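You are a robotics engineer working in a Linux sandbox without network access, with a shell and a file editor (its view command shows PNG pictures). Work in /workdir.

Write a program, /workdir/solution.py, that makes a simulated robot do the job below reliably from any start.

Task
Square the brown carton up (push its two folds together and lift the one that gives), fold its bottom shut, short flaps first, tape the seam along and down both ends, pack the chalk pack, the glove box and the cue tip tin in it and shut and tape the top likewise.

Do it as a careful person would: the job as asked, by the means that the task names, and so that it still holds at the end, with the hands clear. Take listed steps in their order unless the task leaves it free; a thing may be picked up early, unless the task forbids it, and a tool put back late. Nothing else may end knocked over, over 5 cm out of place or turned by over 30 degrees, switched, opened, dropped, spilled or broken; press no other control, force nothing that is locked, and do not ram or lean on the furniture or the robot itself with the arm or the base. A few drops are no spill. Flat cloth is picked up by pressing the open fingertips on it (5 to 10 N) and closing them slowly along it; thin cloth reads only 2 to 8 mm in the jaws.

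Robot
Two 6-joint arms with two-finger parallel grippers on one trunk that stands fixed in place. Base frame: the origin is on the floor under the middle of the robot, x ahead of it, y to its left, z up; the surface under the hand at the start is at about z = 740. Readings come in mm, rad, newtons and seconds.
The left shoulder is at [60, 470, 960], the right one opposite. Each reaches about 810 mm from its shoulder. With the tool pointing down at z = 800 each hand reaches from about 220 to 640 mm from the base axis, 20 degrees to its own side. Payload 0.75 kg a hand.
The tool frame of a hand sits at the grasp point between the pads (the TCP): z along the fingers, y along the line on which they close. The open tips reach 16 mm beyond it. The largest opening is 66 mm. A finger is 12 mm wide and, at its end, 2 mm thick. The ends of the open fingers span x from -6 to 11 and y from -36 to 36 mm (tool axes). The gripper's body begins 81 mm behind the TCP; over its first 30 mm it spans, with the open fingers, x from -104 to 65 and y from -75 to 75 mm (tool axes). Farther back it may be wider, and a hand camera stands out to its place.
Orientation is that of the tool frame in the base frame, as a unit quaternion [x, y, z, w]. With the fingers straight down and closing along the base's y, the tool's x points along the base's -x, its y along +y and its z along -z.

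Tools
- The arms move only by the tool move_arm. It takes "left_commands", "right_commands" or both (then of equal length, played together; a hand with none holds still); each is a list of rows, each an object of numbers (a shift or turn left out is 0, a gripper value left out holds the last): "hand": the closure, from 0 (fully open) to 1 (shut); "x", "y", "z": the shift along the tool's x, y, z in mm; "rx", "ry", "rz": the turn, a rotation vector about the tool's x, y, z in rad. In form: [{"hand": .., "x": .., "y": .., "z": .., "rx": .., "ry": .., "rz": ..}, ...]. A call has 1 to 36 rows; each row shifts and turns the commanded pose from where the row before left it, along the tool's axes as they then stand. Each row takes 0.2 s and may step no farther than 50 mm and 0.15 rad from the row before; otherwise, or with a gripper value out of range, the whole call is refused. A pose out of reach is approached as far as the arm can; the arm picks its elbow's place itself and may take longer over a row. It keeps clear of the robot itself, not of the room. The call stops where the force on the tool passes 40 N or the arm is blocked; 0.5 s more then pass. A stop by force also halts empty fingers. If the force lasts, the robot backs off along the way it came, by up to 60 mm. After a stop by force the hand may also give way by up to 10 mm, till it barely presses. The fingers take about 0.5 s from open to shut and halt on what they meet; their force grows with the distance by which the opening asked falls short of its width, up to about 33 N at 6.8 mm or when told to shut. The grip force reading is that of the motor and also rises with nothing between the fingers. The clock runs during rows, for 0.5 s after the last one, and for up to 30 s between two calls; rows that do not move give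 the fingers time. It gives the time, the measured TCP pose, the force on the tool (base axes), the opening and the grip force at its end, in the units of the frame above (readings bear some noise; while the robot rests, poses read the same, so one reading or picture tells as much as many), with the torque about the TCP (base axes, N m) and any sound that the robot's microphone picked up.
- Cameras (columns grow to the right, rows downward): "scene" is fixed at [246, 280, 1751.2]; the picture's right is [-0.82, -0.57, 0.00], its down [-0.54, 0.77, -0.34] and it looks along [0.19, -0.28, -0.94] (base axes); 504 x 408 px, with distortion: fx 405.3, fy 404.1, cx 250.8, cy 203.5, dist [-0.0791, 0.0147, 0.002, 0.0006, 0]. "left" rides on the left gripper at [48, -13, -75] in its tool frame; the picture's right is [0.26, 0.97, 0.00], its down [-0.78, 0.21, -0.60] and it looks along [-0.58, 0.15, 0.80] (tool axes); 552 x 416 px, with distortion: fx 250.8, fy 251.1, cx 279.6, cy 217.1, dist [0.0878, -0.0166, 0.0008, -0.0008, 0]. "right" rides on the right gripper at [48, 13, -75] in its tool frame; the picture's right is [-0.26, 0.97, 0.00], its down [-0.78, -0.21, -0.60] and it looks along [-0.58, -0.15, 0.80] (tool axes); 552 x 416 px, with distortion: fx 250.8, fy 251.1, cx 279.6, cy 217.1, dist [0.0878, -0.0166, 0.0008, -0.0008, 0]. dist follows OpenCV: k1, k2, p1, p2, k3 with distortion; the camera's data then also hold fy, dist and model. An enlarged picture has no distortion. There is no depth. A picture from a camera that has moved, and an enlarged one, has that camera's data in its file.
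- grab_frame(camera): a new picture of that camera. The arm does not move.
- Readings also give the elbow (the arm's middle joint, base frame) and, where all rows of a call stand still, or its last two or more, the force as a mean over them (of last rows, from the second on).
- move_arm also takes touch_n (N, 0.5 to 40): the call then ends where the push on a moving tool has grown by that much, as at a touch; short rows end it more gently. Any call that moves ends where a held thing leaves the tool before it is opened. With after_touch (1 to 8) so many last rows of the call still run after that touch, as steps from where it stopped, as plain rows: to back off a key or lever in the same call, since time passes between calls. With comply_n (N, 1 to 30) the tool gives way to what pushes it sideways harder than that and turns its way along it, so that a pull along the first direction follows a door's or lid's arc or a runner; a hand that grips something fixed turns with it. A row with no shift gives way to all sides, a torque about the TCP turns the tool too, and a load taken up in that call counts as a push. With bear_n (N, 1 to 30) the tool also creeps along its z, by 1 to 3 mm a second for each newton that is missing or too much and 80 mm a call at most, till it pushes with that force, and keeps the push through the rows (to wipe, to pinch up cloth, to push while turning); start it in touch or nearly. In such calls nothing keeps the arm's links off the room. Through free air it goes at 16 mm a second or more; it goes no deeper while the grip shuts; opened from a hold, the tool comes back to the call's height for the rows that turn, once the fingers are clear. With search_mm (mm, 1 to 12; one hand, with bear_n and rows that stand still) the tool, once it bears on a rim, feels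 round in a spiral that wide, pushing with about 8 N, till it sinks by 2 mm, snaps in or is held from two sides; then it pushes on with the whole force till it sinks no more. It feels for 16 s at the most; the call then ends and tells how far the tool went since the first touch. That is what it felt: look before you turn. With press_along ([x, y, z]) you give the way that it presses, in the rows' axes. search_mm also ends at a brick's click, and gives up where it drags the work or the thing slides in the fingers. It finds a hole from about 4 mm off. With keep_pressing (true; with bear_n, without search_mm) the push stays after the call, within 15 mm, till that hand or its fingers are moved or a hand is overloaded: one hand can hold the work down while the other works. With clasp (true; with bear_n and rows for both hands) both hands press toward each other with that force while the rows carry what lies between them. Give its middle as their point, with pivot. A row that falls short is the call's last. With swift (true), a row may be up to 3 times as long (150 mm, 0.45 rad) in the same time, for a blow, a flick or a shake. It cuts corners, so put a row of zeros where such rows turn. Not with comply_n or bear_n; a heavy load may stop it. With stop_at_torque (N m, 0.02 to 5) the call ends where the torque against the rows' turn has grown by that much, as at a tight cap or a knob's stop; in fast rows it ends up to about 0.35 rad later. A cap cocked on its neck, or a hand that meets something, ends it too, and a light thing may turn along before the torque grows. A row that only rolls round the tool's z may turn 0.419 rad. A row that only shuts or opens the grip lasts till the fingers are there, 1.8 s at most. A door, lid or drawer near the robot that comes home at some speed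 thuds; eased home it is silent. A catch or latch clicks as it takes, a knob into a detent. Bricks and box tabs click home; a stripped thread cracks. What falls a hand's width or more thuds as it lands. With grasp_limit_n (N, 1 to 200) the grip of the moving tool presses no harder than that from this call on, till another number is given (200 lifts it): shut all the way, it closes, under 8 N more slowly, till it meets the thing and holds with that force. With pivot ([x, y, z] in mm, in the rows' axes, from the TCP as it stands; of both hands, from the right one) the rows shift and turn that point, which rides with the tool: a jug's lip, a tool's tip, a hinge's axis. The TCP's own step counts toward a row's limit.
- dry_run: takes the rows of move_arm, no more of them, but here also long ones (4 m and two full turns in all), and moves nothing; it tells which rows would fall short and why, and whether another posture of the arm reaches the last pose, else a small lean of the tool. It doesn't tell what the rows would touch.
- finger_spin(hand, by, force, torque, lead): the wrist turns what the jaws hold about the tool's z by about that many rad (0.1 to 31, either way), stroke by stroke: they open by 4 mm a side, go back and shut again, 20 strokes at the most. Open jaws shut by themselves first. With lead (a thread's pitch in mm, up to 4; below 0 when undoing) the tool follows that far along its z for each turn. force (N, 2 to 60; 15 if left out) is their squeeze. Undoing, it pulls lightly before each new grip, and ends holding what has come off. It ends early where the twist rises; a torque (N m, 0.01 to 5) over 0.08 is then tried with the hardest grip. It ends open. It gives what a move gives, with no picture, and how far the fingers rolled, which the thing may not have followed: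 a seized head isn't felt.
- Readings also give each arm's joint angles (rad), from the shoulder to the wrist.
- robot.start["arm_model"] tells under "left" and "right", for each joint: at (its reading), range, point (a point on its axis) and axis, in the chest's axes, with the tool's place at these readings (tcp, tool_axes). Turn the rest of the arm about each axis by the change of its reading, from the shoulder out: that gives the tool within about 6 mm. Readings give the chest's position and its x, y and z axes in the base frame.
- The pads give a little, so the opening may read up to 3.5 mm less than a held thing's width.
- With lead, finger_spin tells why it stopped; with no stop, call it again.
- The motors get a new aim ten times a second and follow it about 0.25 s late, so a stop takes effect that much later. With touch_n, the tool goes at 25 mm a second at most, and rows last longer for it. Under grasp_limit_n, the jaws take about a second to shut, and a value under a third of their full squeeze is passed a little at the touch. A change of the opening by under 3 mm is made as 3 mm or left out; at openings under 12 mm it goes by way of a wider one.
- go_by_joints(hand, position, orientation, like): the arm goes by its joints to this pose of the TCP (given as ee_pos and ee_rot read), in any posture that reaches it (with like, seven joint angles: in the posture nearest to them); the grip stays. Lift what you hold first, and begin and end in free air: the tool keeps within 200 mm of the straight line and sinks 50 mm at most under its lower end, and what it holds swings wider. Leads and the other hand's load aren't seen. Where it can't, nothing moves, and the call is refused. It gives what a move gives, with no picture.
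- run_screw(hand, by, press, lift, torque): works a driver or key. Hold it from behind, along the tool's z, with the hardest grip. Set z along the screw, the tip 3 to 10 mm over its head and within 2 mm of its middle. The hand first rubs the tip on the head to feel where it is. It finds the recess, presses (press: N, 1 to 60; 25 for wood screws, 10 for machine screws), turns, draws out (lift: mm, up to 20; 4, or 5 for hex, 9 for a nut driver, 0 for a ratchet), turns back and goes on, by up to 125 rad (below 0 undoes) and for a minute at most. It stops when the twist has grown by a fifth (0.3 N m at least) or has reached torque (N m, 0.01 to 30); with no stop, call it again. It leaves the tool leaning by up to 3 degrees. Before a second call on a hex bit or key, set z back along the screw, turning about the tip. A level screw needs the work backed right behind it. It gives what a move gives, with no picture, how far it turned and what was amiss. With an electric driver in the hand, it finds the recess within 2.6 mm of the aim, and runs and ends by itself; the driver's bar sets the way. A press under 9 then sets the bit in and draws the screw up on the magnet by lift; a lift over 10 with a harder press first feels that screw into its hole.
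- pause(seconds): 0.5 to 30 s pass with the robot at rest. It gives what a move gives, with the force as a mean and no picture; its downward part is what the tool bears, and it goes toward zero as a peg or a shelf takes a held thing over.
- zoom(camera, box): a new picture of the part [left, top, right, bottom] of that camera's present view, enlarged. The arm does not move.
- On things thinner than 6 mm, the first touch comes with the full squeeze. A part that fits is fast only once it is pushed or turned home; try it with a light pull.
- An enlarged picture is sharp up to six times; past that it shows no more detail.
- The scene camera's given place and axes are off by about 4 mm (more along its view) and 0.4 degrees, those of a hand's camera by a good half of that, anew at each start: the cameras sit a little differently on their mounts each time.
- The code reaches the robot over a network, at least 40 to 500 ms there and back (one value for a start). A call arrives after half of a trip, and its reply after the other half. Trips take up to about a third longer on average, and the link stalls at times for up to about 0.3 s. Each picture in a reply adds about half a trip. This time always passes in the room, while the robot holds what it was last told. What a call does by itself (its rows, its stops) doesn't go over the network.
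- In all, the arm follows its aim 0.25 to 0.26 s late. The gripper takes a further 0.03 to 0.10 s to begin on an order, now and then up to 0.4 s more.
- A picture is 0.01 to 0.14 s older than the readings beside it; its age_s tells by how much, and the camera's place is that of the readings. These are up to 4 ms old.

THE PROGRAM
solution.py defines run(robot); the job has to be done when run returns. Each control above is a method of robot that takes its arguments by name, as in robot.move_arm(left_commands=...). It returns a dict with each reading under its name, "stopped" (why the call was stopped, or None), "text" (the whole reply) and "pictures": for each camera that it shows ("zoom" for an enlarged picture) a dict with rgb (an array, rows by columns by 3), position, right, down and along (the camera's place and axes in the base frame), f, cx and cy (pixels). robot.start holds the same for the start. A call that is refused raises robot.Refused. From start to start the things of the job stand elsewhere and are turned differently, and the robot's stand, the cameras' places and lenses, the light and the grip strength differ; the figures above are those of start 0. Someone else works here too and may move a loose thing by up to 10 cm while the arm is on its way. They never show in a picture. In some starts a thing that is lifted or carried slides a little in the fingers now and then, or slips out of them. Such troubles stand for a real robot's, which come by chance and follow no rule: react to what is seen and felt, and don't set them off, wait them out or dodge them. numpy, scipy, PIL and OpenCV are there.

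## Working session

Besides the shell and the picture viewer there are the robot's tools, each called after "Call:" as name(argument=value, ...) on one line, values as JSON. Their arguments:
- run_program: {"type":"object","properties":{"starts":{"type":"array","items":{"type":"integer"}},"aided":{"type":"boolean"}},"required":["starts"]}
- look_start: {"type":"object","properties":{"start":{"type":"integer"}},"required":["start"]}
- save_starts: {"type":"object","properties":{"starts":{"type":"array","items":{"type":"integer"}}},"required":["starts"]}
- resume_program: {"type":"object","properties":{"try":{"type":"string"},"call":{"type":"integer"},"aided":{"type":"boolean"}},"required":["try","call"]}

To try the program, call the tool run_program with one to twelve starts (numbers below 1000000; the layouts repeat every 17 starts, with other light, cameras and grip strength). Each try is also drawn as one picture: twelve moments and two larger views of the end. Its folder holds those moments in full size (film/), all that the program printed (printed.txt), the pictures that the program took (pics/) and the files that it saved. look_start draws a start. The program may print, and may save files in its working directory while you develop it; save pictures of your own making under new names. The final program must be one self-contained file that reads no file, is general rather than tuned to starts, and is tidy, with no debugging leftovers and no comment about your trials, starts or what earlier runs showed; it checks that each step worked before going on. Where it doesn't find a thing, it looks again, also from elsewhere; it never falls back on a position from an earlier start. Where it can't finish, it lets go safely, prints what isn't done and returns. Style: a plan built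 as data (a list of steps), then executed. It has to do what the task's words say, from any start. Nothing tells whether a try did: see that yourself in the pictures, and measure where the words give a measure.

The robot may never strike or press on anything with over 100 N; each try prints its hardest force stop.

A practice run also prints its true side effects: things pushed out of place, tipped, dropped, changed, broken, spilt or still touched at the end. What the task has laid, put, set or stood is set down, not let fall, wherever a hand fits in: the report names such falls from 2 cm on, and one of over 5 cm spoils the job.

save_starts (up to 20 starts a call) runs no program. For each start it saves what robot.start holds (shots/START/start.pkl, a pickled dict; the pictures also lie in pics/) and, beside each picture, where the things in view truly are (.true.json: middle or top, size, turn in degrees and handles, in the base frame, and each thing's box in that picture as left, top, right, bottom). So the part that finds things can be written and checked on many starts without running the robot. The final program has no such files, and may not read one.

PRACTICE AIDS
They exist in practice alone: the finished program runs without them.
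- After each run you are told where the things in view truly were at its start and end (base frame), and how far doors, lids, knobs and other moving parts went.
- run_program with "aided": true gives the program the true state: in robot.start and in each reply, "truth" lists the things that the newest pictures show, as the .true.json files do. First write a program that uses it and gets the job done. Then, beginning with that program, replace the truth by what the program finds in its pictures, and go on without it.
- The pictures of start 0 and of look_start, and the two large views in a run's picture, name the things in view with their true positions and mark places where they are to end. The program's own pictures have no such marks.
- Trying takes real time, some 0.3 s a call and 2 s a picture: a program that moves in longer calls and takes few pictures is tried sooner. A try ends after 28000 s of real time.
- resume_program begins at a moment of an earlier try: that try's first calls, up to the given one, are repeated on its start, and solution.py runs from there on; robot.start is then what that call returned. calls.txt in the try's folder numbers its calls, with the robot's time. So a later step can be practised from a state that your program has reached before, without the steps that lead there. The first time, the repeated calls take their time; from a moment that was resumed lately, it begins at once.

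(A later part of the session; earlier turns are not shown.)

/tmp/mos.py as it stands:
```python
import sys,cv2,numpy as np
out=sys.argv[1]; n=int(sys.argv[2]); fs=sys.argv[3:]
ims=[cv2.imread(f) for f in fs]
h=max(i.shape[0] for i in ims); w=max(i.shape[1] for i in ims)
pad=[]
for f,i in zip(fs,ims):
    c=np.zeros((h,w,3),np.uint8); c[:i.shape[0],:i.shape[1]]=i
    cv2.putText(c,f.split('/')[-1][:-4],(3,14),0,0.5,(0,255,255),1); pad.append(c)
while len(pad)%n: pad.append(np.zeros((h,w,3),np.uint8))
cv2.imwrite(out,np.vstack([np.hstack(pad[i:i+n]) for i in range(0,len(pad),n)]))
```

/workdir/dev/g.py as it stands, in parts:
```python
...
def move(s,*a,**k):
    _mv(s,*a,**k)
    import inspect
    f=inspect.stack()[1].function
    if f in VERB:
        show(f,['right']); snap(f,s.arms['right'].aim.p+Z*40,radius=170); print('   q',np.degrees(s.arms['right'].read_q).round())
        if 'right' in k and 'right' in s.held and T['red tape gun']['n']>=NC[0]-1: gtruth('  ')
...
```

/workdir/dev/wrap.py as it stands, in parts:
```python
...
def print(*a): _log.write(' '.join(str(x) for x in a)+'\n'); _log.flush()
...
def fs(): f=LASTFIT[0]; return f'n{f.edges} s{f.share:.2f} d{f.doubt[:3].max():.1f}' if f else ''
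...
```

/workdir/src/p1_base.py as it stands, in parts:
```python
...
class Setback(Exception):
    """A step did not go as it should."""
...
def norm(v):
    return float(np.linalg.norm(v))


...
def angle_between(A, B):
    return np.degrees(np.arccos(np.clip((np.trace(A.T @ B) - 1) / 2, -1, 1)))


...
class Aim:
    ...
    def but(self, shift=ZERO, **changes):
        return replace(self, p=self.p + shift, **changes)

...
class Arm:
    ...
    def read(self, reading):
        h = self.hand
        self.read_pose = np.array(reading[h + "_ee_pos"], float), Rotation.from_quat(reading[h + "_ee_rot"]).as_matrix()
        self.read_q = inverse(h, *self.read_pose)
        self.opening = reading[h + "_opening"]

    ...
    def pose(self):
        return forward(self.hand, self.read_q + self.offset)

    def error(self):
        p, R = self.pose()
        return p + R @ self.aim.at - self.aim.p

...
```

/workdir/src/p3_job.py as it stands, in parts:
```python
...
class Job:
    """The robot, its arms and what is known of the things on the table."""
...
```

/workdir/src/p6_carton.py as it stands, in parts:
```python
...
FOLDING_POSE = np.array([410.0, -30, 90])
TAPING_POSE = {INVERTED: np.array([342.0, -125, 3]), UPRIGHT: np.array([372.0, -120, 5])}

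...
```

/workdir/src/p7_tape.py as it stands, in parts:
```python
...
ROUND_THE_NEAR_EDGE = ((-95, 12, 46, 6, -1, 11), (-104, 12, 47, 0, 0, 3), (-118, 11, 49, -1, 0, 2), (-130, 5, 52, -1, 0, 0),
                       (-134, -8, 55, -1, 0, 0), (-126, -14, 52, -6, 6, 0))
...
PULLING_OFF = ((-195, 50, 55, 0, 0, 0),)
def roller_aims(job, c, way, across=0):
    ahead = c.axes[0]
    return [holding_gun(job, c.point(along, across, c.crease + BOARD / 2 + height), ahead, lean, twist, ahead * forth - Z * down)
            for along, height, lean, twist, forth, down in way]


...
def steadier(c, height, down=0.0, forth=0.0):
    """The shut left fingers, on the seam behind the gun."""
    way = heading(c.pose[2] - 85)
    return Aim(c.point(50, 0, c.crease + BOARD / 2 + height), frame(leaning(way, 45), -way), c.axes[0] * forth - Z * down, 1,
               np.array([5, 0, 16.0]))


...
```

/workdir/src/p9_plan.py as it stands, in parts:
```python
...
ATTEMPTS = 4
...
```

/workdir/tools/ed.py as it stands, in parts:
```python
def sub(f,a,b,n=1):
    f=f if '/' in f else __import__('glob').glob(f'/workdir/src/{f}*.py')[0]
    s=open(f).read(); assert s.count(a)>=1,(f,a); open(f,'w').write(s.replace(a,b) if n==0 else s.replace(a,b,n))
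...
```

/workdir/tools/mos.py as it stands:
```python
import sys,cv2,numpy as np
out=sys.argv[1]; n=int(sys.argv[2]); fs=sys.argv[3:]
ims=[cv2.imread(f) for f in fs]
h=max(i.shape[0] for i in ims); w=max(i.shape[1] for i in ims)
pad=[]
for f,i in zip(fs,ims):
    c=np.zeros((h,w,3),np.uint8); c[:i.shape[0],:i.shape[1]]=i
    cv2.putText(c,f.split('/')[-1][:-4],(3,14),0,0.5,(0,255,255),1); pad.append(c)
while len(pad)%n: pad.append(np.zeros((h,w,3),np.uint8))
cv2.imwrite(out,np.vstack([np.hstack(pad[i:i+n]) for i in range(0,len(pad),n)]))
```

```bash
cd /workdir; cat src/p7_tape.py; cat dev/wrap.py; cat tools/mk.sh tools/res.py tools/l.sh tools/ed.py
```

```text
# ---------------------------------------------------------------- the tape gun

HANDLE = np.array([-76.0, -17, GUN_MIDDLE])
ROLLER = np.array([142.0, -51, GUN_MIDDLE])
HANDLE_WIDTH = 24
PADS = np.array([0, 0, 12.0])
HOISTING = ((60, 160, 8), (-2, 55, 3), (0, 0, 3), (10, 120, 3), (30, 230, 4), (10, 290, 4))
LAYING_DOWN = ((90, 280, 18), (140, 226, 24), (104, 200, 22), (64, 167, 18), (29, 118, 14), (7, 61, 9), (0, 15, 4), (0, -1, 3),
               (-2, 45, 3), (-7, 130, 3))


@dataclass
class Mount:
    """How the gun sits in the right hand's tool frame."""
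    axes: np.ndarray
    origin: np.ndarray

    @property
    def droop(self):
        return np.degrees(np.arctan2(self.axes[2, 0], self.axes[0, 0]))

    def moved(self, droop=0.0, twist=0.0, slide=ZERO):
        """The gun turned between the pads, twisted against them about its roller's axis, and slid."""
        R = turn(-Y * droop) @ turn(self.axes[:, 2] * twist)
        return Mount(R @ self.axes, PADS + R @ (self.origin + self.axes @ slide - PADS))


def mount_gun(job, mount):
    arm = job.arms["right"]
    job.held["right"], job.mount = GUN, mount
    arm.weight, arm.weight_at = 4.0, mount.origin + mount.axes @ [10, -5, GUN_MIDDLE]
    arm.carried = np.array([[154, -51, 4], [154, -51, 53], [36, 63, 4], [36, 63, 53], [90, 9, 4], [90, 9, 53]]) \
        @ mount.axes.T + mount.origin


def holding_gun(job, roller, ahead, lean, twist=0, push=ZERO):
    """The aim that has the roller there, rolling against `ahead` with the handle leaning that way."""
    down, right, mount = leaning(ahead, lean), cross(ahead, Z), job.mount.moved(twist=twist)
    axes = np.column_stack([down, cross(right, down), right])
    return Aim(roller, axes @ mount.axes.T, push, 1, mount.origin + mount.axes @ ROLLER)


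def handle_path(job, pose, stops):
    """Aims over the lying gun's handle, as (forth, up, lean); a little askew if the wrist cannot turn just so."""
    handle = turn(Z * pose[2]) @ HANDLE + [pose[0], pose[1], TABLE]

    def path(askew):
        ahead = heading(pose[2] + askew)
        return [Aim(handle + ahead * forth + Z * up, frame(leaning(ahead, lean), ahead), grip=1, at=PADS)
                for forth, up, lean in stops]

    return path(max(range(-14, 15, 2), key=lambda askew: min(job.arms["right"].ease(path(askew)), 4) - abs(askew) / 10))


def take_gun(job):
    """Takes the tape gun by its handle and lets it swing into line with the fingers."""
    if "right" in job.held:
        return
    for _ in range(4):
        job.locate([GUN], "right")
        pose = job.things[GUN]
        hover, near, aim, *hoist = handle_path(job, pose, HOISTING)
        job.travel(right=hover.but(grip=closure_for(55)))
        seen = find_thing(job.views(aim.p, 200, ["right"]), GUN, pose)
        if seen is not None and norm(seen - pose) < 13:
            break
    else:
        raise Setback("the tape gun does not stay put")
    job.gun_home = pose if job.gun_home is None else job.gun_home
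    job.move((25, 8), 2, right=[near.but(grip=None), aim.but(grip=None)])
    miss = aim.R.T @ job.arms["right"].error() * [1, 0, 1]
    job.grip("right", 1, 7, grasp_limit_n=16)
    if not holds(job, "right", HANDLE_WIDTH):
        raise Setback("the tape gun's handle is not between the fingers")
    axes = aim.R.T @ frame(Z, aim.R[:, 0])
    mount_gun(job, Mount(axes, PADS - axes @ HANDLE - miss).moved(72))
    job.move(20, right=hoist)
    job.grip("right", 1, 3, grasp_limit_n=200)


def measure_gun(job):
    """Looks along the gun with the hand's own camera to learn how it has settled in the grip."""
    if not holds(job, "right", HANDLE_WIDTH):
        raise Setback("the tape gun has slipped out of the hand")
    shape, views = Boxes.of(TAPE_ROLL + gun_handle(30)), [job.view("right")]
    p, R = job.arms["right"].pose()

    def build(x):
        mount = job.mount.moved(x[0], x[1], np.array(x[2:]))
        return shape.placed(R @ mount.axes, p + R @ mount.origin)

    fit = max((refine(views, build, WARM, [droop, 0, 0, 0, 0], (10, 2, 3, 1, 2), (14, 8, 4, 3), 4)
               for droop in range(-15, 16, 5)), key=lambda fit: fit.edges)
    if fit.edges < 25 or fit.share < 0.6:
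        raise Setback("the tape gun is not to be seen in the hand")
    mount_gun(job, job.mount.moved(fit.x[0], 0, fit.x[2:]))
    if not 60 < job.mount.droop < 90:
        raise Setback("the tape gun hangs askew in the hand")


def return_gun(job):
    """Lays the tape gun down where it was taken; it turns level in the grip once its roller meets the table."""
    if "right" not in job.held:
        return
    home = job.gun_home
    hover, *arc, aim, near, clear = handle_path(job, home, LAYING_DOWN)
    job.travel(right=hover)
    job.move(15, right=arc)
    job.arms["right"].weight = 0.0
    job.move(6, 2, right=aim)
    release(job, "right", 55)
    job.move((10, 25), right=[near.but(grip=None), clear.but(grip=None)])
    job.locate([GUN], "right")
    if norm(job.things[GUN][:2] - home[:2]) > 30 or abs(wrap(job.things[GUN][2] - home[2])) > 20:
        raise Setback("the tape gun is not back in its place")
    job.gun_home = None


# ---------------------------------------------------------------- taping

# The roller's way: along the seam, over the shut flaps, the handle's lean, its twist in the grip, the push along and down.
# A firm push twists the handle by six degrees, till its tail lies against a finger.
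BESIDE_THE_CARTON = ((80, 0, 10, 0, 0, 0),)
DOWN_THE_FAR_END = ((146, 15, 30, 0, 0, 0), (142, -15, 22, 0, 0, 0), (134, -40, 15, 0, 0, 0))
STICKING_ON = ((126, -40, 17, 6, -6, 0),)
UP_THE_FAR_END = ((126, -20, 23, 6, -6, 0), (126, -4, 29, 6, -6, 0))
OVER_THE_FAR_EDGE = ((124, 5, 32, 6, -4, 2), (112, 12, 35, 6, -1, 6), (95, 12, 38, 6, -1, 11), (65, 12, 38, 6, -1, 11))
ALONG_THE_SEAM = ((-70, 12, 44, 6, -1, 11),)
ROUND_THE_NEAR_EDGE = ((-95, 12, 46, 6, -1, 11), (-104, 12, 47, 0, 0, 3), (-118, 11, 49, -1, 0, 2), (-130, 5, 52, -1, 0, 0),
                       (-134, -8, 55, -1, 0, 0), (-126, -14, 52, -6, 6, 0))
DOWN_THE_NEAR_END = ((-126, -42, 52, -6, 6, 0),)
CUTTING = ((-126, -42, 40, -6, 6, 0), (-126, -42, 32, -6, 6, 0), (-126, -42, 25, -6, 6, 0))
CLEAR_OF_THE_END = ((-145, -42, 32, -1, 0, 0), (-150, -20, 36, -1, 0, 0), (-150, 40, 40, -1, 0, 0))
PULLING_OFF = ((-195, 50, 55, 0, 0, 0),)


def roller_aims(job, c, way, across=0):
    ahead = c.axes[0]
    return [holding_gun(job, c.point(along, across, c.crease + BOARD / 2 + height), ahead, lean, twist, ahead * forth - Z * down)
            for along, height, lean, twist, forth, down in way]


def straddle(c, height, down=0.0, forth=0.0):
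    """The open left fingers, one on each long flap."""
    way = heading(c.pose[2] - 27)
    return Aim(c.point(-32, 0, c.crease + BOARD / 2 + height), frame(leaning(way, 45), way), c.axes[0] * forth - Z * down, 0,
               np.array([-5, 0, 16.0]))


def steadier(c, height, down=0.0, forth=0.0):
    """The shut left fingers, on the seam behind the gun."""
    way = heading(c.pose[2] - 85)
    return Aim(c.point(50, 0, c.crease + BOARD / 2 + height), frame(leaning(way, 45), -way), c.axes[0] * forth - Z * down, 1,
               np.array([5, 0, 16.0]))


def roll(job, c, way, holder=None, step=6):
    """Runs the roller along a way while the left hand holds the carton against it."""
    aims = roller_aims(job, c, way)
    left = {"left": [holder(c, 0, 19, -0.5 * aim.push @ c.axes[0]) for aim in aims]} if holder else {}
    job.move(step, right=aims, **left)


def lay_tape(job):
    """Shuts the long flaps with the left hand and runs the gun up the far end, along the seam and down the near end."""
    job.carton = facing(job.carton, X)
    c = job.approach_carton(lambda c: {"left": straddle(c, 85), "right": roller_aims(job, c, BESIDE_THE_CARTON, -240)[0]})
    measure_gun(job)
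    ahead, left = c.axes
    job.move((15, 7), left=[straddle(c, 50), straddle(c, 20, 9), straddle(c, 0, 18)])
    if job.arms["left"].error()[2] > 8:
        raise Setback("the long flaps do not shut")
    job.move(30, right=roller_aims(job, c, DOWN_THE_FAR_END, -120)[0])
    roll(job, c, DOWN_THE_FAR_END, straddle, (25, 15, 10))
    job.sounds = ""
    roll(job, c, STICKING_ON + UP_THE_FAR_END + OVER_THE_FAR_EDGE, straddle)
    job.carton = replace(c, flaps=(90, 90, 90, 90), taped=True)
    job.move((8, 10, 20, 30), left=[straddle(c, 0), straddle(c, 18), straddle(c, 50).but(left * 90),
                                    steadier(c, 90).but(left * 110 - ahead * 30)])
    roll(job, c, ALONG_THE_SEAM, step=8)
    job.move((30, 20, 6), left=[steadier(c, 70).but(left * 70), steadier(c, 15), steadier(c, 0), steadier(c, 0, 19)])
    roll(job, c, ROUND_THE_NEAR_EDGE, steadier)
    job.sounds = ""
    roll(job, c, DOWN_THE_NEAR_END + CUTTING, steadier)
    roll(job, c, CLEAR_OF_THE_END, steadier, (6, 12, 20))
    job.move((8, 25), left=[steadier(c, 0), steadier(c, 90).but(left * 60)])
    if "snap" not in job.sounds:
        job.move(15, right=roller_aims(job, c, PULLING_OFF))


def taped_share(view, spots, left, normal):
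    """The share of spots on a face's middle line that look more orange, on both sides of it, than the card beside them."""
    if unit(view.C - spots.mean(0)) @ normal < 0.25:
        return 0.0
    rgb = view.sample(view.project(spots[:, None] + np.array([-60, -50, 50, 60, -5, 5])[:, None] * left))
    orange = np.log(rgb[..., 0] / rgb[..., 2])
    return np.mean(orange[:, 4:].min(1) > np.median(orange[:, :4]) + 0.2)


def untaped_parts(job):
    """Looks at the seam and at both ends; names those where the tape does not lie."""
    job.carton = c = facing(job.locate_carton(), X)
    ahead, left = c.axes
    parts = {"seam": (np.array([c.point(along, 0, c.crease + BOARD / 2) for along in range(-95, 96, 10)]), Z)}
    for name, s in (("near end", -1), ("far end", 1)):
        parts[name] = np.array([c.point(s * (LENGTH / 2 + BOARD), 0, c.crease - depth) for depth in range(10, 35, 4)]), s * ahead
    for rise, out in ((130, 100), (200, 140), (90, 120)):
        job.travel(left=gaze("left", c.point(115 + out, 200, c.crease + rise), c.point(100, 0, c.crease)),
                   right=gaze("right", c.point(-115 - out, -70, c.crease + rise + 80), c.point(-80, 0, c.crease)))
        views = job.views(job.carton_middle(), 200, SIDE)
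        parts = {name: (spots, normal) for name, (spots, normal) in parts.items()
                 if max(taped_share(view, spots, left, normal) for view in views) < 0.85}
        if not parts:
            break
    return list(parts)


def tape_seam(job):
    carry(job, TAPING_POSE[job.carton.stance], 18)
    take_gun(job)
    lay_tape(job)


def inspect_tape(job):
    """Lays another strip over the first if that does not cover the seam and both ends."""
    if untaped_parts(job):
        tape_seam(job)
        return_gun(job)
        missing = untaped_parts(job)
        if missing:
            raise Setback("no tape on the " + " and the ".join(missing))

# ======================= dev wrapper
import pickle, base64, io, time, zlib, traceback
np.set_printoptions(precision=1, suppress=True, linewidth=220)
_log=open('log.txt','a'); T={}; J=[None]; NC=[0]
def print(*a): _log.write(' '.join(str(x) for x in a)+'\n'); _log.flush()
class Proxy:
    def __init__(s,r): s._r=r; s.start=r.start; s.Refused=r.Refused; s.t=r.start.get('clock',0); s.last=r.start
    def __getattr__(s,n):
        f=getattr(s._r,n)
        def g(**k):
            t0=s.t; r=f(**k); NC[0]+=1; s.t=r.get('clock',s.t)
            if 'left_ee_pos' in r: s.last=r
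            if r.get('truth'):
                for t in r['truth']: T[t['name']]=dict(t,n=NC[0])
            for key in r:
                if ('sound' in key or 'heard' in key) and r[key]: print('  SOUND',key,s.t,str(r[key])[:100])
            odd=[l for l in r.get('text','').splitlines() if l.strip() and l.split(':')[0] not in r and 'picture' not in l[:30]]
            if odd: open('texts.txt','a').write(f"#{NC[0]} {n} {' | '.join(odd)[:600]}\n")
            if n=='move_arm' and not r.get('stopped') and s.t-t0<0.2*max(len(k.get(h+'_commands',[])) for h in SIDE): print('  SHORT',s.t-t0,r['text'][:900])
            if r.get('stopped'): print('  STOP',s.t,r['stopped'][:250])
            return r
        return g
class _P(pickle.Pickler):
    def persistent_id(s,o):
        if isinstance(o,Proxy): return 'robot'
        if isinstance(o,View): return 'none'
        if isinstance(o,type) and globals().get(o.__name__) is o: return 'c'+o.__name__
class _U(pickle.Unpickler):
    def persistent_load(s,i): return s.robot if i=='robot' else None if i=='none' else globals()[i[1:]]
def dump(job,i):
    b=io.BytesIO(); _P(b).dump(job); open('states.txt','a').write(f'{i} {NC[0]} {job.robot.t} {base64.b64encode(zlib.compress(b.getvalue())).decode()}\n')
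def tstate():
    s=''; c=T.get('brown carton'); n=max([t['n'] for t in T.values()]+[0])
    for k,t in sorted(T.items(),key=lambda v:v[0].split()[::-1]):
        if 'now' in t and t['n']>=n-3 and abs(t['now'])>0.9:
            w=k.split()[2:]; s+=f" {''.join(x[0] if x!='bottom' else 'B' for x in w[:-1])}{'W' if w[-1]=='wall' else ''}={t['now']:.0f}"
    for k in ITEMS:
        t=T.get(k); f=T.get('brown carton')
        if t and f and t['n']>=n-3 and t['centre'][1]<90 and J[0].carton.stance==UPRIGHT:
            s+=f" {k[:2]}{np.r_[J[0].carton.local(np.array(t['centre'])),t['centre'][2]].round()}"
    return s
def tpose(c):
    n=max([t['n'] for t in T.values()]+[0]); g=lambda k:T[k] if k in T and T[k]['n']>=n-3 else None
    f=g('brown carton')
    if not f: return None
    if c.stance==LYING: return np.array([*f['centre'][:2],c.pose[2]+wrap(f['yaw']+90-c.pose[2],180)])
    yaw=c.pose[2]+wrap(f['yaw']-c.pose[2],180); w=heading(yaw+90); p=np.array(f['centre'],float); p=p+w*76.75*np.sign((c.point(0,0,0)-p)@w)
    return np.array([p[0],p[1],yaw])
def show(tag,hands=SIDE):
    j=J[0]
    for h in hands:
        a=j.arms[h]; print(f"  {tag} t={j.robot.t:.0f} {h[0]} aim{a.aim.p} err{a.error()} re{angle_between(a.pose()[1],a.aim.R):.1f} F{np.array(j.robot.last[h+'_ft_force'])} op{a.opening}")
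def snap(tag,target=None,radius=200):
    j=J[0]; j.views(j.carton_middle() if target is None else target,radius,()); t=tpose(j.carton)
    print(f'  {tag} t={j.robot.t:.0f} #{NC[0]}',None if t is None else t,'tilt',T.get('brown carton',{}).get('tilt'),tstate())
_refine=refine; LASTFIT=[None]
def refine(*a,**k): LASTFIT[0]=_refine(*a,**k); return LASTFIT[0]
def fs(): f=LASTFIT[0]; return f'n{f.edges} s{f.share:.2f} d{f.doubt[:3].max():.1f}' if f else ''
_find_carton=find_carton
def find_carton(views,e):
    c=_find_carton(views,e); x=LASTFIT[0].x; t=tpose(e.given(x))
    print(f'  carton #{NC[0]}',x,fs(),'' if c else 'REJECT','err',None if t is None else x[:3]-t,tstate()); return c
_find_thing=find_thing
def find_thing(views,name,*a,**k):
    LASTFIT[0]=None; x=_find_thing(views,name,*a,**k); t=T.get('red tape gun' if name==GUN else name)
    print(f'  {name} #{NC[0]}',x,fs(),'err',None if x is None or t is None else np.r_[x[:2]-t['centre'][:2],wrap(x[2]-t['yaw'],KINDS[name].period or 1e-6)],'' if x is not None else t and t['centre']); return x
_fit_trims=fit_trims
def fit_trims(views,m,c):
    r=_fit_trims(views,m,c); t=tpose(c); print('  trims',len(views),f'res {r[2]:.2f}','err',None if t is None else r[0]-t,r[1]['left'][6:],r[1]['right'][6:]); return r
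import json
_view=Job.view
def view(s,camera,box=None):
    v=_view(s,camera,box); open('views.txt','a').write(json.dumps([NC[0],camera,np.median(s.greys[camera] or [np.full(3,135.)],0).tolist(),None if v.joints is None else v.joints.tolist(),v.C.tolist(),v.R.tolist()])+'\n'); return v
Job.view=view
FIRST,LAST=0,99
def run(robot):
    px=Proxy(robot); first=0
    if robot.start.get('clock',0)>0:
        first,NC[0],_,b=RESUME; u=_U(io.BytesIO(zlib.decompress(base64.b64decode(b)))); u.robot=px; job=u.load(); [job.__dict__.setdefault(k,v) for k,v in Job(px).__dict__.items()]; job.view('scene')
    else: job=Job(px)
    J[0]=job
    for i,step in list(enumerate(PLAN))[first:LAST+1]:
        dump(job,i); print(f'== {i} {step.title} t={px.t:.0f} #{NC[0]}')
        try: ok=carry_out(job,step) if RETRY else step.action(job,*step.arguments) or True
        except Exception: print(" <".join(f.name for f in traceback.extract_tb(__import__("sys").exc_info()[2])[1:]),"\nEXC",traceback.format_exc().splitlines()[-1]); return
        if not ok: print('GAVE UP'); return
    dump(job,i+1); print(f'== end t={px.t:.0f} #{NC[0]}')
RETRY=False
#!/bin/bash
# mk.sh [python lines appended]
cd /workdir; cat src/p*.py dev/wrap.py dev/resume.py > solution.py; for l in "$@"; do if [ -f "$l" ]; then cat "$l"; else echo "$l"; fi >> solution.py; done; python3 -c "import ast;ast.parse(open('solution.py').read())"
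import sys,glob
d=glob.glob(f'/workdir/runs/{sys.argv[1]}*')[0]; n=int(sys.argv[2]); m=int(sys.argv[3]) if len(sys.argv)>3 else n
L=[l.split() for l in open(d+'/states.txt') if int(l.split()[0])==n][-1]
open('/workdir/dev/resume.py','w').write(f'RESUME=({m},{L[1]},{L[2]},{L[3]!r})\n')
print(d,'call',L[1],'t',L[2],[l.strip()[:60] for l in open(d+'/calls.txt') if l.split()[0]==L[1]])
cd /workdir; tools/lg.sh "${1:-.}" ${2:-190} | sed -E 's/bB=9. fB=9. lB=(9.|89) rB=(9.|89)//; s/bW=9. lW=8. rW=8.//; s/np.float64//g; s/ +/ /g; s/spread_long_flaps/spread/'
def sub(f,a,b,n=1):
    f=f if '/' in f else __import__('glob').glob(f'/workdir/src/{f}*.py')[0]
    s=open(f).read(); assert s.count(a)>=1,(f,a); open(f,'w').write(s.replace(a,b) if n==0 else s.replace(a,b,n))
def cut(f,a,b,new):
    f=f if '/' in f else __import__('glob').glob(f'/workdir/src/{f}*.py')[0]
    s=open(f).read(); i=s.index(a); j=len(s) if b is None else s.index(b,i+1); open(f,'w').write(s[:i]+new+s[j:])
```

```bash
cd /workdir; ls runs | tail -8; ls runs/069*/ runs/069*/pics | tail -60; cat tools/lg.sh tools/gl.sh; cat dev/g.py dev/x5.py dev/x2.py dev/y.py dev/z.py; nproc; free -g
```

```text
062_start14
063_start14
064_start14
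065_start14
066_start14
067_start14
068_start14
069_start14
552_zoom.json
552_zoom.png
554_zoom.json
554_zoom.png
556_zoom.json
556_zoom.png
558_zoom.json
558_zoom.png
560_zoom.json
560_zoom.png
563_zoom.json
563_zoom.png
566_zoom.json
566_zoom.png
568_zoom.json
568_zoom.png
570_zoom.json
570_zoom.png
572_zoom.json
572_zoom.png
574_zoom.json
574_zoom.png
576_zoom.json
576_zoom.png
578_zoom.json
578_zoom.png
581_zoom.json
581_zoom.png
583_zoom.json
583_zoom.png
585_zoom.json
585_zoom.png
587_zoom.json
587_zoom.png
589_zoom.json
589_zoom.png
591_zoom.json
591_zoom.png
595_zoom.json
595_zoom.png
597_zoom.json
597_zoom.png
600_zoom.json
600_zoom.png
602_zoom.json
602_zoom.png
603_right.json
603_right.png
605_zoom.json
605_zoom.png
606_left.json
606_left.png
607_right.json
607_right.png
610_zoom.json
610_zoom.png
611_left.json
611_left.png
612_right.json
612_right.png
#!/bin/bash
# lg.sh [grep pattern] [width] : logs of the last run call
cd /workdir; n=$(ls runs | tail -1 | cut -c1-3); date +%T
for d in runs/${n}_*; do echo "--- $d"; grep -E "${1:-.}" $d/log.txt | sed -E 's/ +/ /g; s/\[ /[/g; s/\. / /g; s/\.\]/]/g' | cut -c1-${2:-170}; done
cd /workdir; cat runs/$(ls runs | tail -1)/log.txt | sed -E 's/bB=.*rB=9.//; s/bW=.*//; s/\| model droop.*//; s/np.float64//g; s/ c \[.*//; s/ +/ /g; s/gun true//; s/roll t=[0-9]+ r aim\[[^]]*\]//' | grep -v "roll t=.*#\| l aim" | tr '\n' ' ' | sed -E 's/ (way|==|carton|tape gun|return_gun)/\n\1/g; s/ +/ /g' | cut -c1-${1:-200}
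_mg=measure_gun
_tg=take_gun
def take_gun(job): _tg(job); print('  grip N',job.robot.last['right_grasp_force']); job.views(job.arms['right'].aim.p-Z*80,200,()); gtruth('taken')
def measure_gun(job):
    try: _mg(job)
    finally: job.views(job.arms["right"].aim.p+Z*100,200,()); gtruth("measured")
_mv=Job.move
def move(s,*a,**k):
    _mv(s,*a,**k)
    import inspect
    f=inspect.stack()[1].function
    if f in VERB:
        show(f,['right']); snap(f,s.arms['right'].aim.p+Z*40,radius=170); print('   q',np.degrees(s.arms['right'].read_q).round())
        if 'right' in k and 'right' in s.held and T['red tape gun']['n']>=NC[0]-1: gtruth('  ')
Job.move=move
VERB={'roll','return_gun'}
_roll=roll
def roll(job,c,way,holder=None,step=6):
    if not SPLIT: return _roll(job,c,way,holder,step)
    st=step if isinstance(step,tuple) else (step,)
    for i,w in enumerate(way): print('  way',w); _roll(job,c,(w,),holder,st[min(i,len(st)-1)])
SPLIT=True
def gtruth(tag):
    j=J[0]; g=T['red tape gun']; p,R=j.arms['right'].pose(); m=j.mount; F=np.diag([-1,-1,1.]) if m.axes[1,1]<0 else np.eye(3)
    c=F@R.T@(np.array(g['centre'])-p); h=F@R.T@(np.array(g['handles'][0])-p); d=c-h
    dl=np.degrees(np.arctan2(d[2],-d[0]))+1.4; sw=np.degrees(np.arcsin(d[1]/np.linalg.norm(d)))-10.5
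    G=np.array([[-cos(dl),0,sin(dl)],[0,1,0],[-sin(dl),0,-cos(dl)]]).T@turn(Z*sw); A=F@m.axes
    print(f'  {tag} gun true droop {dl:.1f} swing {sw:.1f} c',c,'roller',c+G@[142,-51,0],'| model droop',round(np.degrees(np.arctan2(A[2,0],-A[0,0])),1),'c',F@(m.origin+m.axes@[0,0,28.5]),'roller',F@(m.origin+m.axes@ROLLER),'op',j.arms['right'].opening)
_grip=Job.grip
def grip(s,hand,closure,*a,**k):
    if closure==1: show('pre',[hand])
    _grip(s,hand,closure,*a,**k)
    if closure==1: print('  gripped',s.arms[hand].opening)
Job.grip=grip
_wait=Job.wait
def wait(s,t): show('w'); snap('w'); _wait(s,t)
Job.wait=wait
PLAN[18]=Step('insp',lambda j:print('way',untaped_parts(j)),())
_ts=tape_seam
def ts(job): job.carton=replace(job.carton,flaps=(52,88,52,88)); _ts(job)
PLAN[16]=Step('tape',ts,())
2
               total        used        free      shared  buff/cache   available
Mem:               3           0           3           0           0           3
Swap:              0           0           0
```

```bash
cd /workdir; python3 tools/mos.py /tmp/m.png 3 runs/069*/pics/605_zoom.png runs/069*/pics/606_left.png runs/069*/pics/607_right.png runs/069*/pics/610_zoom.png runs/069*/pics/611_left.png runs/069*/pics/612_right.png; ls runs/069*/ ; cat runs/069*/printed.txt | tail -5
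```

```text
calls.txt
film
film.png
log.txt
pics
printed.txt
solution.py
states.txt
views.txt
```

View /tmp/m.png

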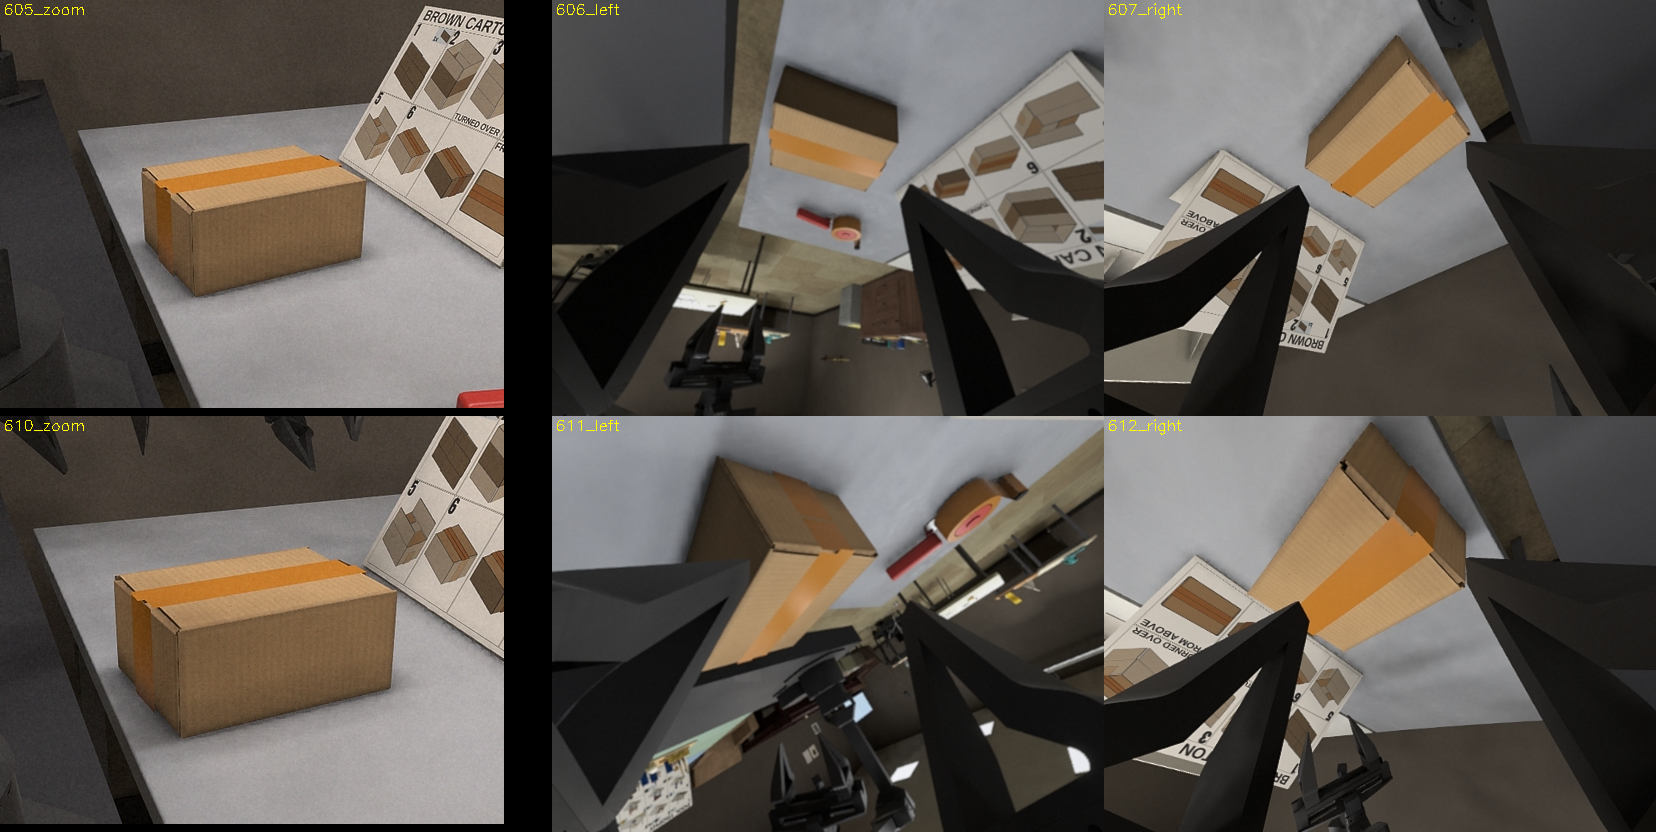

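```bash
cd /workdir; cat dev/t43.py; cat runs/069*/log.txt | grep -E "SOUND|way" | cut -c1-120 | tail -40; ls pics | head -50
```

```text
exec(open('/workdir/dev/t40.py').read().split("if __name__")[0])
for st in TAPING_POSE:
  for d in ((0,0,0),(12,-12,5),(-12,-12,5),(12,-12,-5)):
    c=Carton(st,TAPING_POSE[st]+d); print(st,d,*rng('left',lefts(c)),round(rng('right',[a for j in (mk(68),mk(86)) for a in roller_aims(j,c,WAY)+roller_aims(j,c,BESIDE_THE_CARTON,-240)])[2]))
  way (146, 15, 30, 0, 0, 0)
  way (142, -15, 22, 0, 0, 0)
  way (134, -40, 15, 0, 0, 0)
  way (126, -40, 17, 6, -6, 0)
  SOUND heard 732.0 rip
  way (126, -20, 23, 6, -6, 0)
  way (126, -4, 29, 6, -6, 0)
  SOUND heard 735.5 rip
  way (124, 5, 32, 6, -4, 2)
  way (112, 12, 35, 6, -1, 6)
  SOUND heard 738.4 rip
  way (95, 12, 38, 6, -1, 11)
  way (65, 12, 38, 6, -1, 11)
  SOUND heard 741.8 rip
  way (-70, 12, 44, 6, -1, 11)
  SOUND heard 754.1 rip, rip, rip, rip
  way (-95, 12, 46, 6, -1, 11)
  SOUND heard 760.3 rip
  way (-104, 12, 47, 0, 0, 3)
  way (-118, 11, 49, -1, 0, 2)
  way (-130, 5, 52, -1, 0, 0)
  way (-134, -8, 55, -1, 0, 0)
  way (-126, -14, 52, -6, 6, 0)
  SOUND heard 767.9 rip
  way (-126, -42, 52, -6, 6, 0)
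  SOUND heard 769.6 rip
  way (-126, -42, 40, -6, 6, 0)
  SOUND heard 772.1 snap
  way (-126, -42, 32, -6, 6, 0)
  way (-126, -42, 25, -6, 6, 0)
  way (-145, -42, 32, -1, 0, 0)
  way (-150, -20, 36, -1, 0, 0)
  way (-150, 40, 40, -1, 0, 0)
way []
```

```bash
cd /workdir; python3 - <<'E'
exec(open('tools/ed.py').read())
sub('p7',"""(-130, 5, 52, -1, 0, 0),
                       (-134, -8, 55, -1, 0, 0), (-126, -14, 52, -6, 6, 0))
DOWN_THE_NEAR_END = ((-126, -42, 52, -6, 6, 0),)
CUTTING = ((-126, -42, 40, -6, 6, 0), (-126, -42, 32, -6, 6, 0), (-126, -42, 25, -6, 6, 0))
CLEAR_OF_THE_END = ((-145, -42, 32, -1, 0, 0),""","""(-130, 5, 53, -1, 0, 0),
                       (-134, -8, 57, -1, 0, 0), (-126, -14, 55, -6, 6, 0))
DOWN_THE_NEAR_END = ((-126, -42, 55, -6, 6, 0),)
CUTTING = ((-126, -42, 42, -6, 6, 0), (-126, -42, 33, -6, 6, 0))
CLEAR_OF_THE_END = ((-145, -42, 34, -1, 0, 0),""")
sub('p6',"np.array([342.0, -125, 3])","np.array([342.0, -112, 0])")
E
cat dev/t40.py | head -40; python3 dev/t43.py
```

```text
exec(''.join(open(f).read() for f in sorted(__import__('glob').glob('/workdir/src/p*.py'))))
np.set_printoptions(precision=0,suppress=True,linewidth=200)
import itertools,pickle
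class R0: start=pickle.load(open('/workdir/shots/0/start.pkl','rb'))
def mk(droop):
    j=Job(R0); axes=np.diag([1.,-1,-1]); j.mount=Mount(axes,PADS-axes@HANDLE).moved(droop); return j
WAY=DOWN_THE_FAR_END+STICKING_ON+UP_THE_FAR_END+OVER_THE_FAR_EDGE+ALONG_THE_SEAM+ROUND_THE_NEAR_EDGE+DOWN_THE_NEAR_END+CUTTING+CLEAR_OF_THE_END
def rng(hand,aims):
    q=np.degrees([inverse(hand,a.tcp,a.R) for a in aims]); return q.min(0),q.max(0),min(joint_margin(np.radians(x)) for x in q)
def lefts(c): return [straddle(c,85),straddle(c,0),straddle(c,50).but(c.axes[1]*90),steadier(c,70).but(c.axes[1]*70),steadier(c,15),steadier(c,0)]
def lf(c): return [long_flap_tips(c,a,60,o) for a,o in ((-35,50),(-5,50),(-35,0),(0,0),(50,0),(92,0))]
if __name__=='__main__':
  j=mk(80)
  for pose in ((423,-438,-12),(434,-463,5),(483,-450,1),(450,-455,19),(449,-411,-9),(548,-497,-10),(582,-480,0),(582,-470,12),(423,-470,0),(423,-411,20),(423,-510,-20),(582,-510,-20)):
    for S in (HOISTING,LAYING_DOWN):
      a=handle_path(j,np.array(pose,float),S); r=rng('right',a); print(pose,round(np.degrees(np.arctan2(a[0].R[1,0],a[0].R[0,0]))-pose[2]),round(j.arms['right'].ease(a),1),r[0][2],r[0][4],end=' | ')
    print()
  for D in ((63,82),):
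    J=[mk(d) for d in D]
    for st in (INVERTED,UPRIGHT):
      R=[]
      for pose in itertools.product((325,340,355,370,385),(-140,-125,-110,-95,-80),(-5,0,5,10,15)):
        if st==UPRIGHT and pose[0]<360: continue
        c=Carton(st,np.array(pose,float))
        r=rng('right',[a for j in J for a in roller_aims(j,c,WAY)]); l=rng('left',lefts(c)); f=min(rng(h,[x[h] for x in lf(c)])[2] for h in SIDE)
        R.append((min(r[2],l[2],f),pose,round(r[2]),round(l[2]),round(f),r[0],r[1],l[0][2]))
      for x in sorted(R,key=lambda x:-x[0])[:7]: print(D,st,*x[1:])
inverted (0, 0, 0) [-77.  20.  54. -35.  42.  48.] [-49.  42.  89.  46.  62. 120.] 27.718168977944654 14
inverted (12, -12, 5) [-77.  24.  38. -31.  40.  40.] [-50.  47.  82.  45.  71. 121.] 15.605018020422701 11
inverted (-12, -12, 5) [-80.  23.  41. -30.  37.  39.] [-52.  45.  84.  46.  71. 118.] 19.16208263685967 22
inverted (12, -12, -5) [-75.  21.  44. -36.  42.  50.] [-47.  50.  88.  42.  59. 127.] 20.170624934395526 17
upright (0, 0, 0) [-75.  30.  51. -40.  34.  49.] [-48.  52.  88.  53.  59. 113.] 18.39855289349476 29
upright (12, -12, 5) [-75.  34.  31. -34.  32.  39.] [-50.  60.  79.  50.  70. 115.] 8.770375767534867 27
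upright (-12, -12, 5) [-77.  31.  36. -34.  29.  39.] [-52.  58.  81.  51.  69. 112.] 12.12960872271637 34
upright (12, -12, -5) [-73.  31.  43. -40.  39.  50.] [-47.  58.  86.  51.  55. 119.] 11.529354445999397 31
```

```bash
cd /workdir; python3 - <<'E'
exec(open('tools/ed.py').read())
sub('p7',"""    roll(job, c, STICKING_ON + UP_THE_FAR_END + OVER_THE_FAR_EDGE, straddle)
    job.carton = replace(c, flaps=(90, 90, 90, 90), taped=True)
""","""    roll(job, c, STICKING_ON + UP_THE_FAR_END + OVER_THE_FAR_EDGE, straddle)
    if "rip" not in job.sounds:
        raise Setback("the tape has not taken hold of the far end")
""")
sub('p7',"""    job.move((8, 25), left=[steadier(c, 0), steadier(c, 90).but(left * 60)])
    if "snap" not in job.sounds:
        job.move(15, right=roller_aims(job, c, PULLING_OFF))
""","""    if "snap" not in job.sounds:
        roll(job, c, PULLING_OFF, steadier, 15)
    job.move((8, 25), left=[steadier(c, 0), steadier(c, 90).but(left * 60)])
    job.carton = replace(c, flaps=(90, 90, 90, 90), taped=True)
""")
sub('p7',"""    roll(job, c, ROUND_THE_NEAR_EDGE, steadier)
    job.sounds = ""
    roll(job, c, DOWN_THE_NEAR_END + CUTTING, steadier)
""","""    roll(job, c, ROUND_THE_NEAR_EDGE + DOWN_THE_NEAR_END, steadier)
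    roll(job, c, CUTTING, steadier)
""")
E
cat > dev/a.py <<'E'
_travel=Job.travel
def travel(s,**g):
    _travel(s,**g)
    for h in g:
        a=s.arms[h]; e=norm(a.error()); r=angle_between(a.pose()[1],a.aim.R)
        if e>9 or r>2.5: print(f'  ASTRAY {h} #{NC[0]} {a.error()} {r:.1f}',np.degrees(a.read_q).round())
Job.travel=travel
_mg=measure_gun
def measure_gun(job):
    try: _mg(job)
    finally: print('  mount droop',round(job.mount.droop),fs(),'op',job.arms['right'].opening)
_roll=roll
def roll(job,c,way,holder=None,step=6):
    _roll(job,c,way,holder,step); print('  roll',way[-1][:3],job.arms['right'].error(),job.arms['left'].error(),job.arms['right'].opening)
RETRY=True; ATTEMPTS=2
E
tools/mk.sh dev/a.py
```

```text
(no output)
```

Call:
run_program(starts=[0,1,2], aided=true)

```text
start 0: the program ran to its end; ended at 761 s after 374 calls; force stops 0; side effects: none; picture: runs/070_start0/film.png
truly, at the start (base frame, mm): brown carton middle [453.0, -30.0, 742.0], turned -91.0 degrees; chalk pack middle [568.0, 332.0, 753.0], turned 122.0 degrees; brown carton inside top [408.0, -29.0, 818.0], turned -91.0 degrees; glove box middle [475.0, 191.0, 756.0], turned 31.0 degrees; cue tip tin middle [331.0, 147.0, 752.0], turned -173.0 degrees; brown carton back bottom flap middle [361.0, -178.0, 751.0], turned to 0.0 degrees (shut 90.0, open 0.0); brown carton front bottom flap middle [364.0, -28.0, 742.0], turned to 0.0 degrees (shut 90.0, open 0.0); brown carton left bottom flap middle [369.0, 7.0, 748.0], turned to 0.0 degrees (shut 90.0, open 0.0); brown carton back wall middle [450.0, -180.0, 751.0], turned to 178.0 degrees (shut 90.0, open 0.0); brown carton left wall middle [454.0, 5.0, 748.0], turned to 2.0 degrees (shut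 90.0, open 0.0); brown carton back top flap middle [539.0, -182.0, 751.0], turned to 0.0 degrees (shut 90.0, open 0.0); brown carton left top flap middle [539.0, 3.0, 748.0], turned to 0.0 degrees (shut 90.0, open 0.0); brown carton front top flap middle [542.0, -32.0, 742.0], turned to 0.0 degrees (shut 90.0, open 0.0)
truly, at the end (base frame, mm): brown carton middle [341.0, -26.0, 866.0], turned -177.0 degrees; chalk pack middle [568.0, 332.0, 753.0], turned 122.0 degrees; brown carton inside top [345.0, -102.0, 911.0], turned -177.0 degrees; glove box middle [462.0, 234.0, 756.0], turned 0.0 degrees; cue tip tin middle [346.0, 221.0, 752.0], turned 173.0 degrees; brown carton right bottom flap middle [270.0, -106.0, 912.0], turned to 91.4 degrees (shut 90.0, open 0.0); brown carton left bottom flap middle [417.0, -99.0, 912.0], turned to 91.7 degrees (shut 90.0, open 0.0); brown carton left wall middle [456.0, -97.0, 866.0], turned to 89.3 degrees (shut 90.0, open 0.0); brown carton front bottom flap middle [343.0, -64.0, 917.0], turned to 90.4 degrees (shut 90.0, open 0.0); brown carton right wall middle [232.0, -108.0, 866.0], turned to 89.3 degrees (shut 90.0, open 0.0); brown carton back bottom flap middle [345.0, -141.0, 917.0], turned to 90.4 degrees (shut 90.0, open 0.0); brown carton back wall middle [347.0, -179.0, 866.0], turned to 90.7 degrees (shut 90.0, open 0.0); brown carton left top flap middle [456.0, -97.0, 782.0], turned to -0.0 degrees (shut 90.0, open 0.0); brown carton front top flap middle [341.0, -26.0, 778.0], turned to 0.5 degrees (shut 90.0, open 0.0); brown carton right top flap middle [232.0, -108.0, 782.0], turned to -0.0 degrees (shut 90.0, open 0.0); leaflet middle [754.0, -109.0, 873.0], turned -95.0 degrees
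truly, parts that move: brown carton back bottom flap turns from 90 (shut) to 0 (open) degrees: 0 at the start, 0 to 90.4 on the way, 90.4 at the end; brown carton front bottom flap turns from 90 (shut) to 0 (open) degrees: 0 at the start, -1.1 to 90.4 on the way, 90.4 at the end; brown carton left bottom flap turns from 90 (shut) to 0 (open) degrees: 0 at the start, 0 to 150.1 on the way, 91.7 at the end; brown carton back wall turns from 90 (shut) to 0 (open) degrees: 178 at the start, 45 to 178 on the way, 90.7 at the end; brown carton left wall turns from 90 (shut) to 0 (open) degrees: 2 at the start, 2 to 135 on the way, 89.3 at the end; brown carton back top flap turns from 90 (shut) to 0 (open) degrees: 0 at the start, -1 to 4.2 on the way, 1.3 at the end; brown carton left top flap turns from 90 (shut) to 0 (open) degrees: 0 at the start, 0 to 0 on the way, -0 at the end; brown carton front top flap turns from 90 (shut) to 0 (open) degrees: 0 at the start, -1.8 to 3.8 on the way, 0.5 at the end

start 1: the program ran to its end; ended at 867 s after 439 calls; force stops 0; side effects: none; picture: runs/070_start1/film.png
truly, at the start (base frame, mm): brown carton middle [384.0, -36.0, 742.0], turned -93.0 degrees; chalk pack middle [556.0, 271.0, 753.0], turned -160.0 degrees; brown carton inside top [340.0, -34.0, 818.0], turned -93.0 degrees; glove box middle [427.0, 231.0, 756.0], turned -108.0 degrees; cue tip tin middle [411.0, 334.0, 752.0], turned -95.0 degrees; brown carton front bottom flap middle [296.0, -32.0, 742.0], turned to 0.0 degrees (shut 90.0, open 0.0); brown carton left bottom flap middle [301.0, 3.0, 748.0], turned to 0.0 degrees (shut 90.0, open 0.0); brown carton left wall middle [386.0, -1.0, 748.0], turned to 2.0 degrees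 (shut 90.0, open 0.0); brown carton back bottom flap middle [289.0, -182.0, 751.0], turned to 0.0 degrees (shut 90.0, open 0.0); brown carton back wall middle [378.0, -186.0, 751.0], turned to 178.0 degrees (shut 90.0, open 0.0); brown carton left top flap middle [471.0, -5.0, 748.0], turned to 0.0 degrees (shut 90.0, open 0.0); brown carton front top flap middle [473.0, -40.0, 742.0], turned to 0.0 degrees (shut 90.0, open 0.0); brown carton back top flap middle [467.0, -190.0, 751.0], turned to 0.0 degrees (shut 90.0, open 0.0); red tape gun middle [423.0, -438.0, 769.0], turned -12.0 degrees
truly, at the end (base frame, mm): brown carton middle [381.0, -183.0, 792.0], turned -175.0 degrees; brown carton front top flap middle [377.0, -145.0, 843.0], turned to 90.3 degrees (shut 90.0, open 0.0); brown carton right top flap middle [297.0, -112.0, 839.0], turned to 90.1 degrees (shut 90.0, open 0.0); brown carton back top flap middle [364.0, -69.0, 843.0], turned to 90.3 degrees (shut 90.0, open 0.0); brown carton left top flap middle [444.0, -101.0, 839.0], turned to 90.3 degrees (shut 90.0, open 0.0); brown carton right wall middle [259.0, -117.0, 792.0], turned to 87.7 degrees (shut 90.0, open 0.0); brown carton back wall middle [360.0, -30.0, 792.0], turned to 92.3 degrees (shut 90.0, open 0.0); brown carton left wall middle [482.0, -96.0, 792.0], turned to 87.7 degrees (shut 90.0, open 0.0)
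truly, parts that move: brown carton front bottom flap turns from 90 (shut) to 0 (open) degrees: 0 at the start, -1.6 to 90.3 on the way, 90 at the end; brown carton left bottom flap turns from 90 (shut) to 0 (open) degrees: 0 at the start, 0 to 150.5 on the way, 89.7 at the end; brown carton left wall turns from 90 (shut) to 0 (open) degrees: 2 at the start, 2 to 135 on the way, 87.7 at the end; brown carton back bottom flap turns from 90 (shut) to 0 (open) degrees: 0 at the start, 0 to 90.3 on the way, 90 at the end; brown carton back wall turns from 90 (shut) to 0 (open) degrees: 178 at the start, 45 to 178 on the way, 92.3 at the end; brown carton left top flap turns from 90 (shut) to 0 (open) degrees: 0 at the start, -0.1 to 149.3 on the way, 90.3 at the end; brown carton front top flap turns from 90 (shut) to 0 (open) degrees: 0 at the start, -42.2 to 90.3 on the way, 90.3 at the end; brown carton back top flap turns from 90 (shut) to 0 (open) degrees: 0 at the start, -46.1 to 90.3 on the way, 90.3 at the end

start 2: the program ran to its end; ended at 388 s after 236 calls; force stops 0; side effects: none; picture: runs/070_start2/film.png
truly, at the start (base frame, mm): brown carton middle [438.0, -87.0, 742.0], turned -85.0 degrees; chalk pack middle [570.0, 246.0, 753.0], turned 94.0 degrees; brown carton inside top [394.0, -91.0, 818.0], turned -85.0 degrees; glove box middle [458.0, 222.0, 756.0], turned 12.0 degrees; cue tip tin middle [424.0, 88.0, 752.0], turned 31.0 degrees; brown carton left bottom flap middle [351.0, -60.0, 748.0], turned to 0.0 degrees (shut 90.0, open 0.0); brown carton front bottom flap middle [350.0, -95.0, 742.0], turned to 0.0 degrees (shut 90.0, open 0.0); brown carton left wall middle [435.0, -52.0, 748.0], turned to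 2.0 degrees (shut 90.0, open 0.0); brown carton left top flap middle [520.0, -45.0, 748.0], turned to 0.0 degrees (shut 90.0, open 0.0); brown carton back bottom flap middle [363.0, -245.0, 751.0], turned to 0.0 degrees (shut 90.0, open 0.0); brown carton right bottom flap middle [370.0, -279.0, 744.0], turned to -0.0 degrees (shut 90.0, open 0.0); brown carton front top flap middle [527.0, -79.0, 742.0], turned to 0.0 degrees (shut 90.0, open 0.0); brown carton back wall middle [452.0, -237.0, 751.0], turned to 178.0 degrees (shut 90.0, open 0.0); brown carton right wall middle [455.0, -272.0, 744.0], turned to 2.0 degrees (shut 90.0, open 0.0); brown carton back top flap middle [540.0, -229.0, 751.0], turned to 0.0 degrees (shut 90.0, open 0.0); leaflet middle [772.0, -27.0, 873.0], turned -94.0 degrees
truly, at the end (base frame, mm): brown carton middle [757.0, -166.0, 866.0], turned -154.0 degrees; chalk pack middle [570.0, 246.0, 753.0], turned 94.0 degrees; brown carton inside top [791.0, -235.0, 911.0], turned -154.0 degrees; glove box middle [458.0, 222.0, 756.0], turned 12.0 degrees; cue tip tin middle [340.0, 220.0, 752.0], turned 46.0 degrees
truly, parts that move: brown carton left bottom flap turns from 90 (shut) to 0 (open) degrees: 0 at the start, 0 to 150.8 on the way, 90 at the end; brown carton front bottom flap turns from 90 (shut) to 0 (open) degrees: 0 at the start, -1.5 to 90.3 on the way, 90.3 at the end; brown carton left wall turns from 90 (shut) to 0 (open) degrees: 2 at the start, 2 to 135 on the way, 88.4 at the end; brown carton left top flap turns from 90 (shut) to 0 (open) degrees: 0 at the start, 0 to 0 on the way, -0 at the end; brown carton back bottom flap turns from 90 (shut) to 0 (open) degrees: 0 at the start, 0 to 90.3 on the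 way, 90.2 at the end; brown carton right bottom flap turns from 90 (shut) to 0 (open) degrees: -0 at the start, -0 to 150.1 on the way, 90 at the end; brown carton front top flap turns from 90 (shut) to 0 (open) degrees: 0 at the start, -0.4 to 4 on the way, 0.2 at the end; brown carton back wall turns from 90 (shut) to 0 (open) degrees: 178 at the start, 45 to 178 on the way, 91.6 at the end
```

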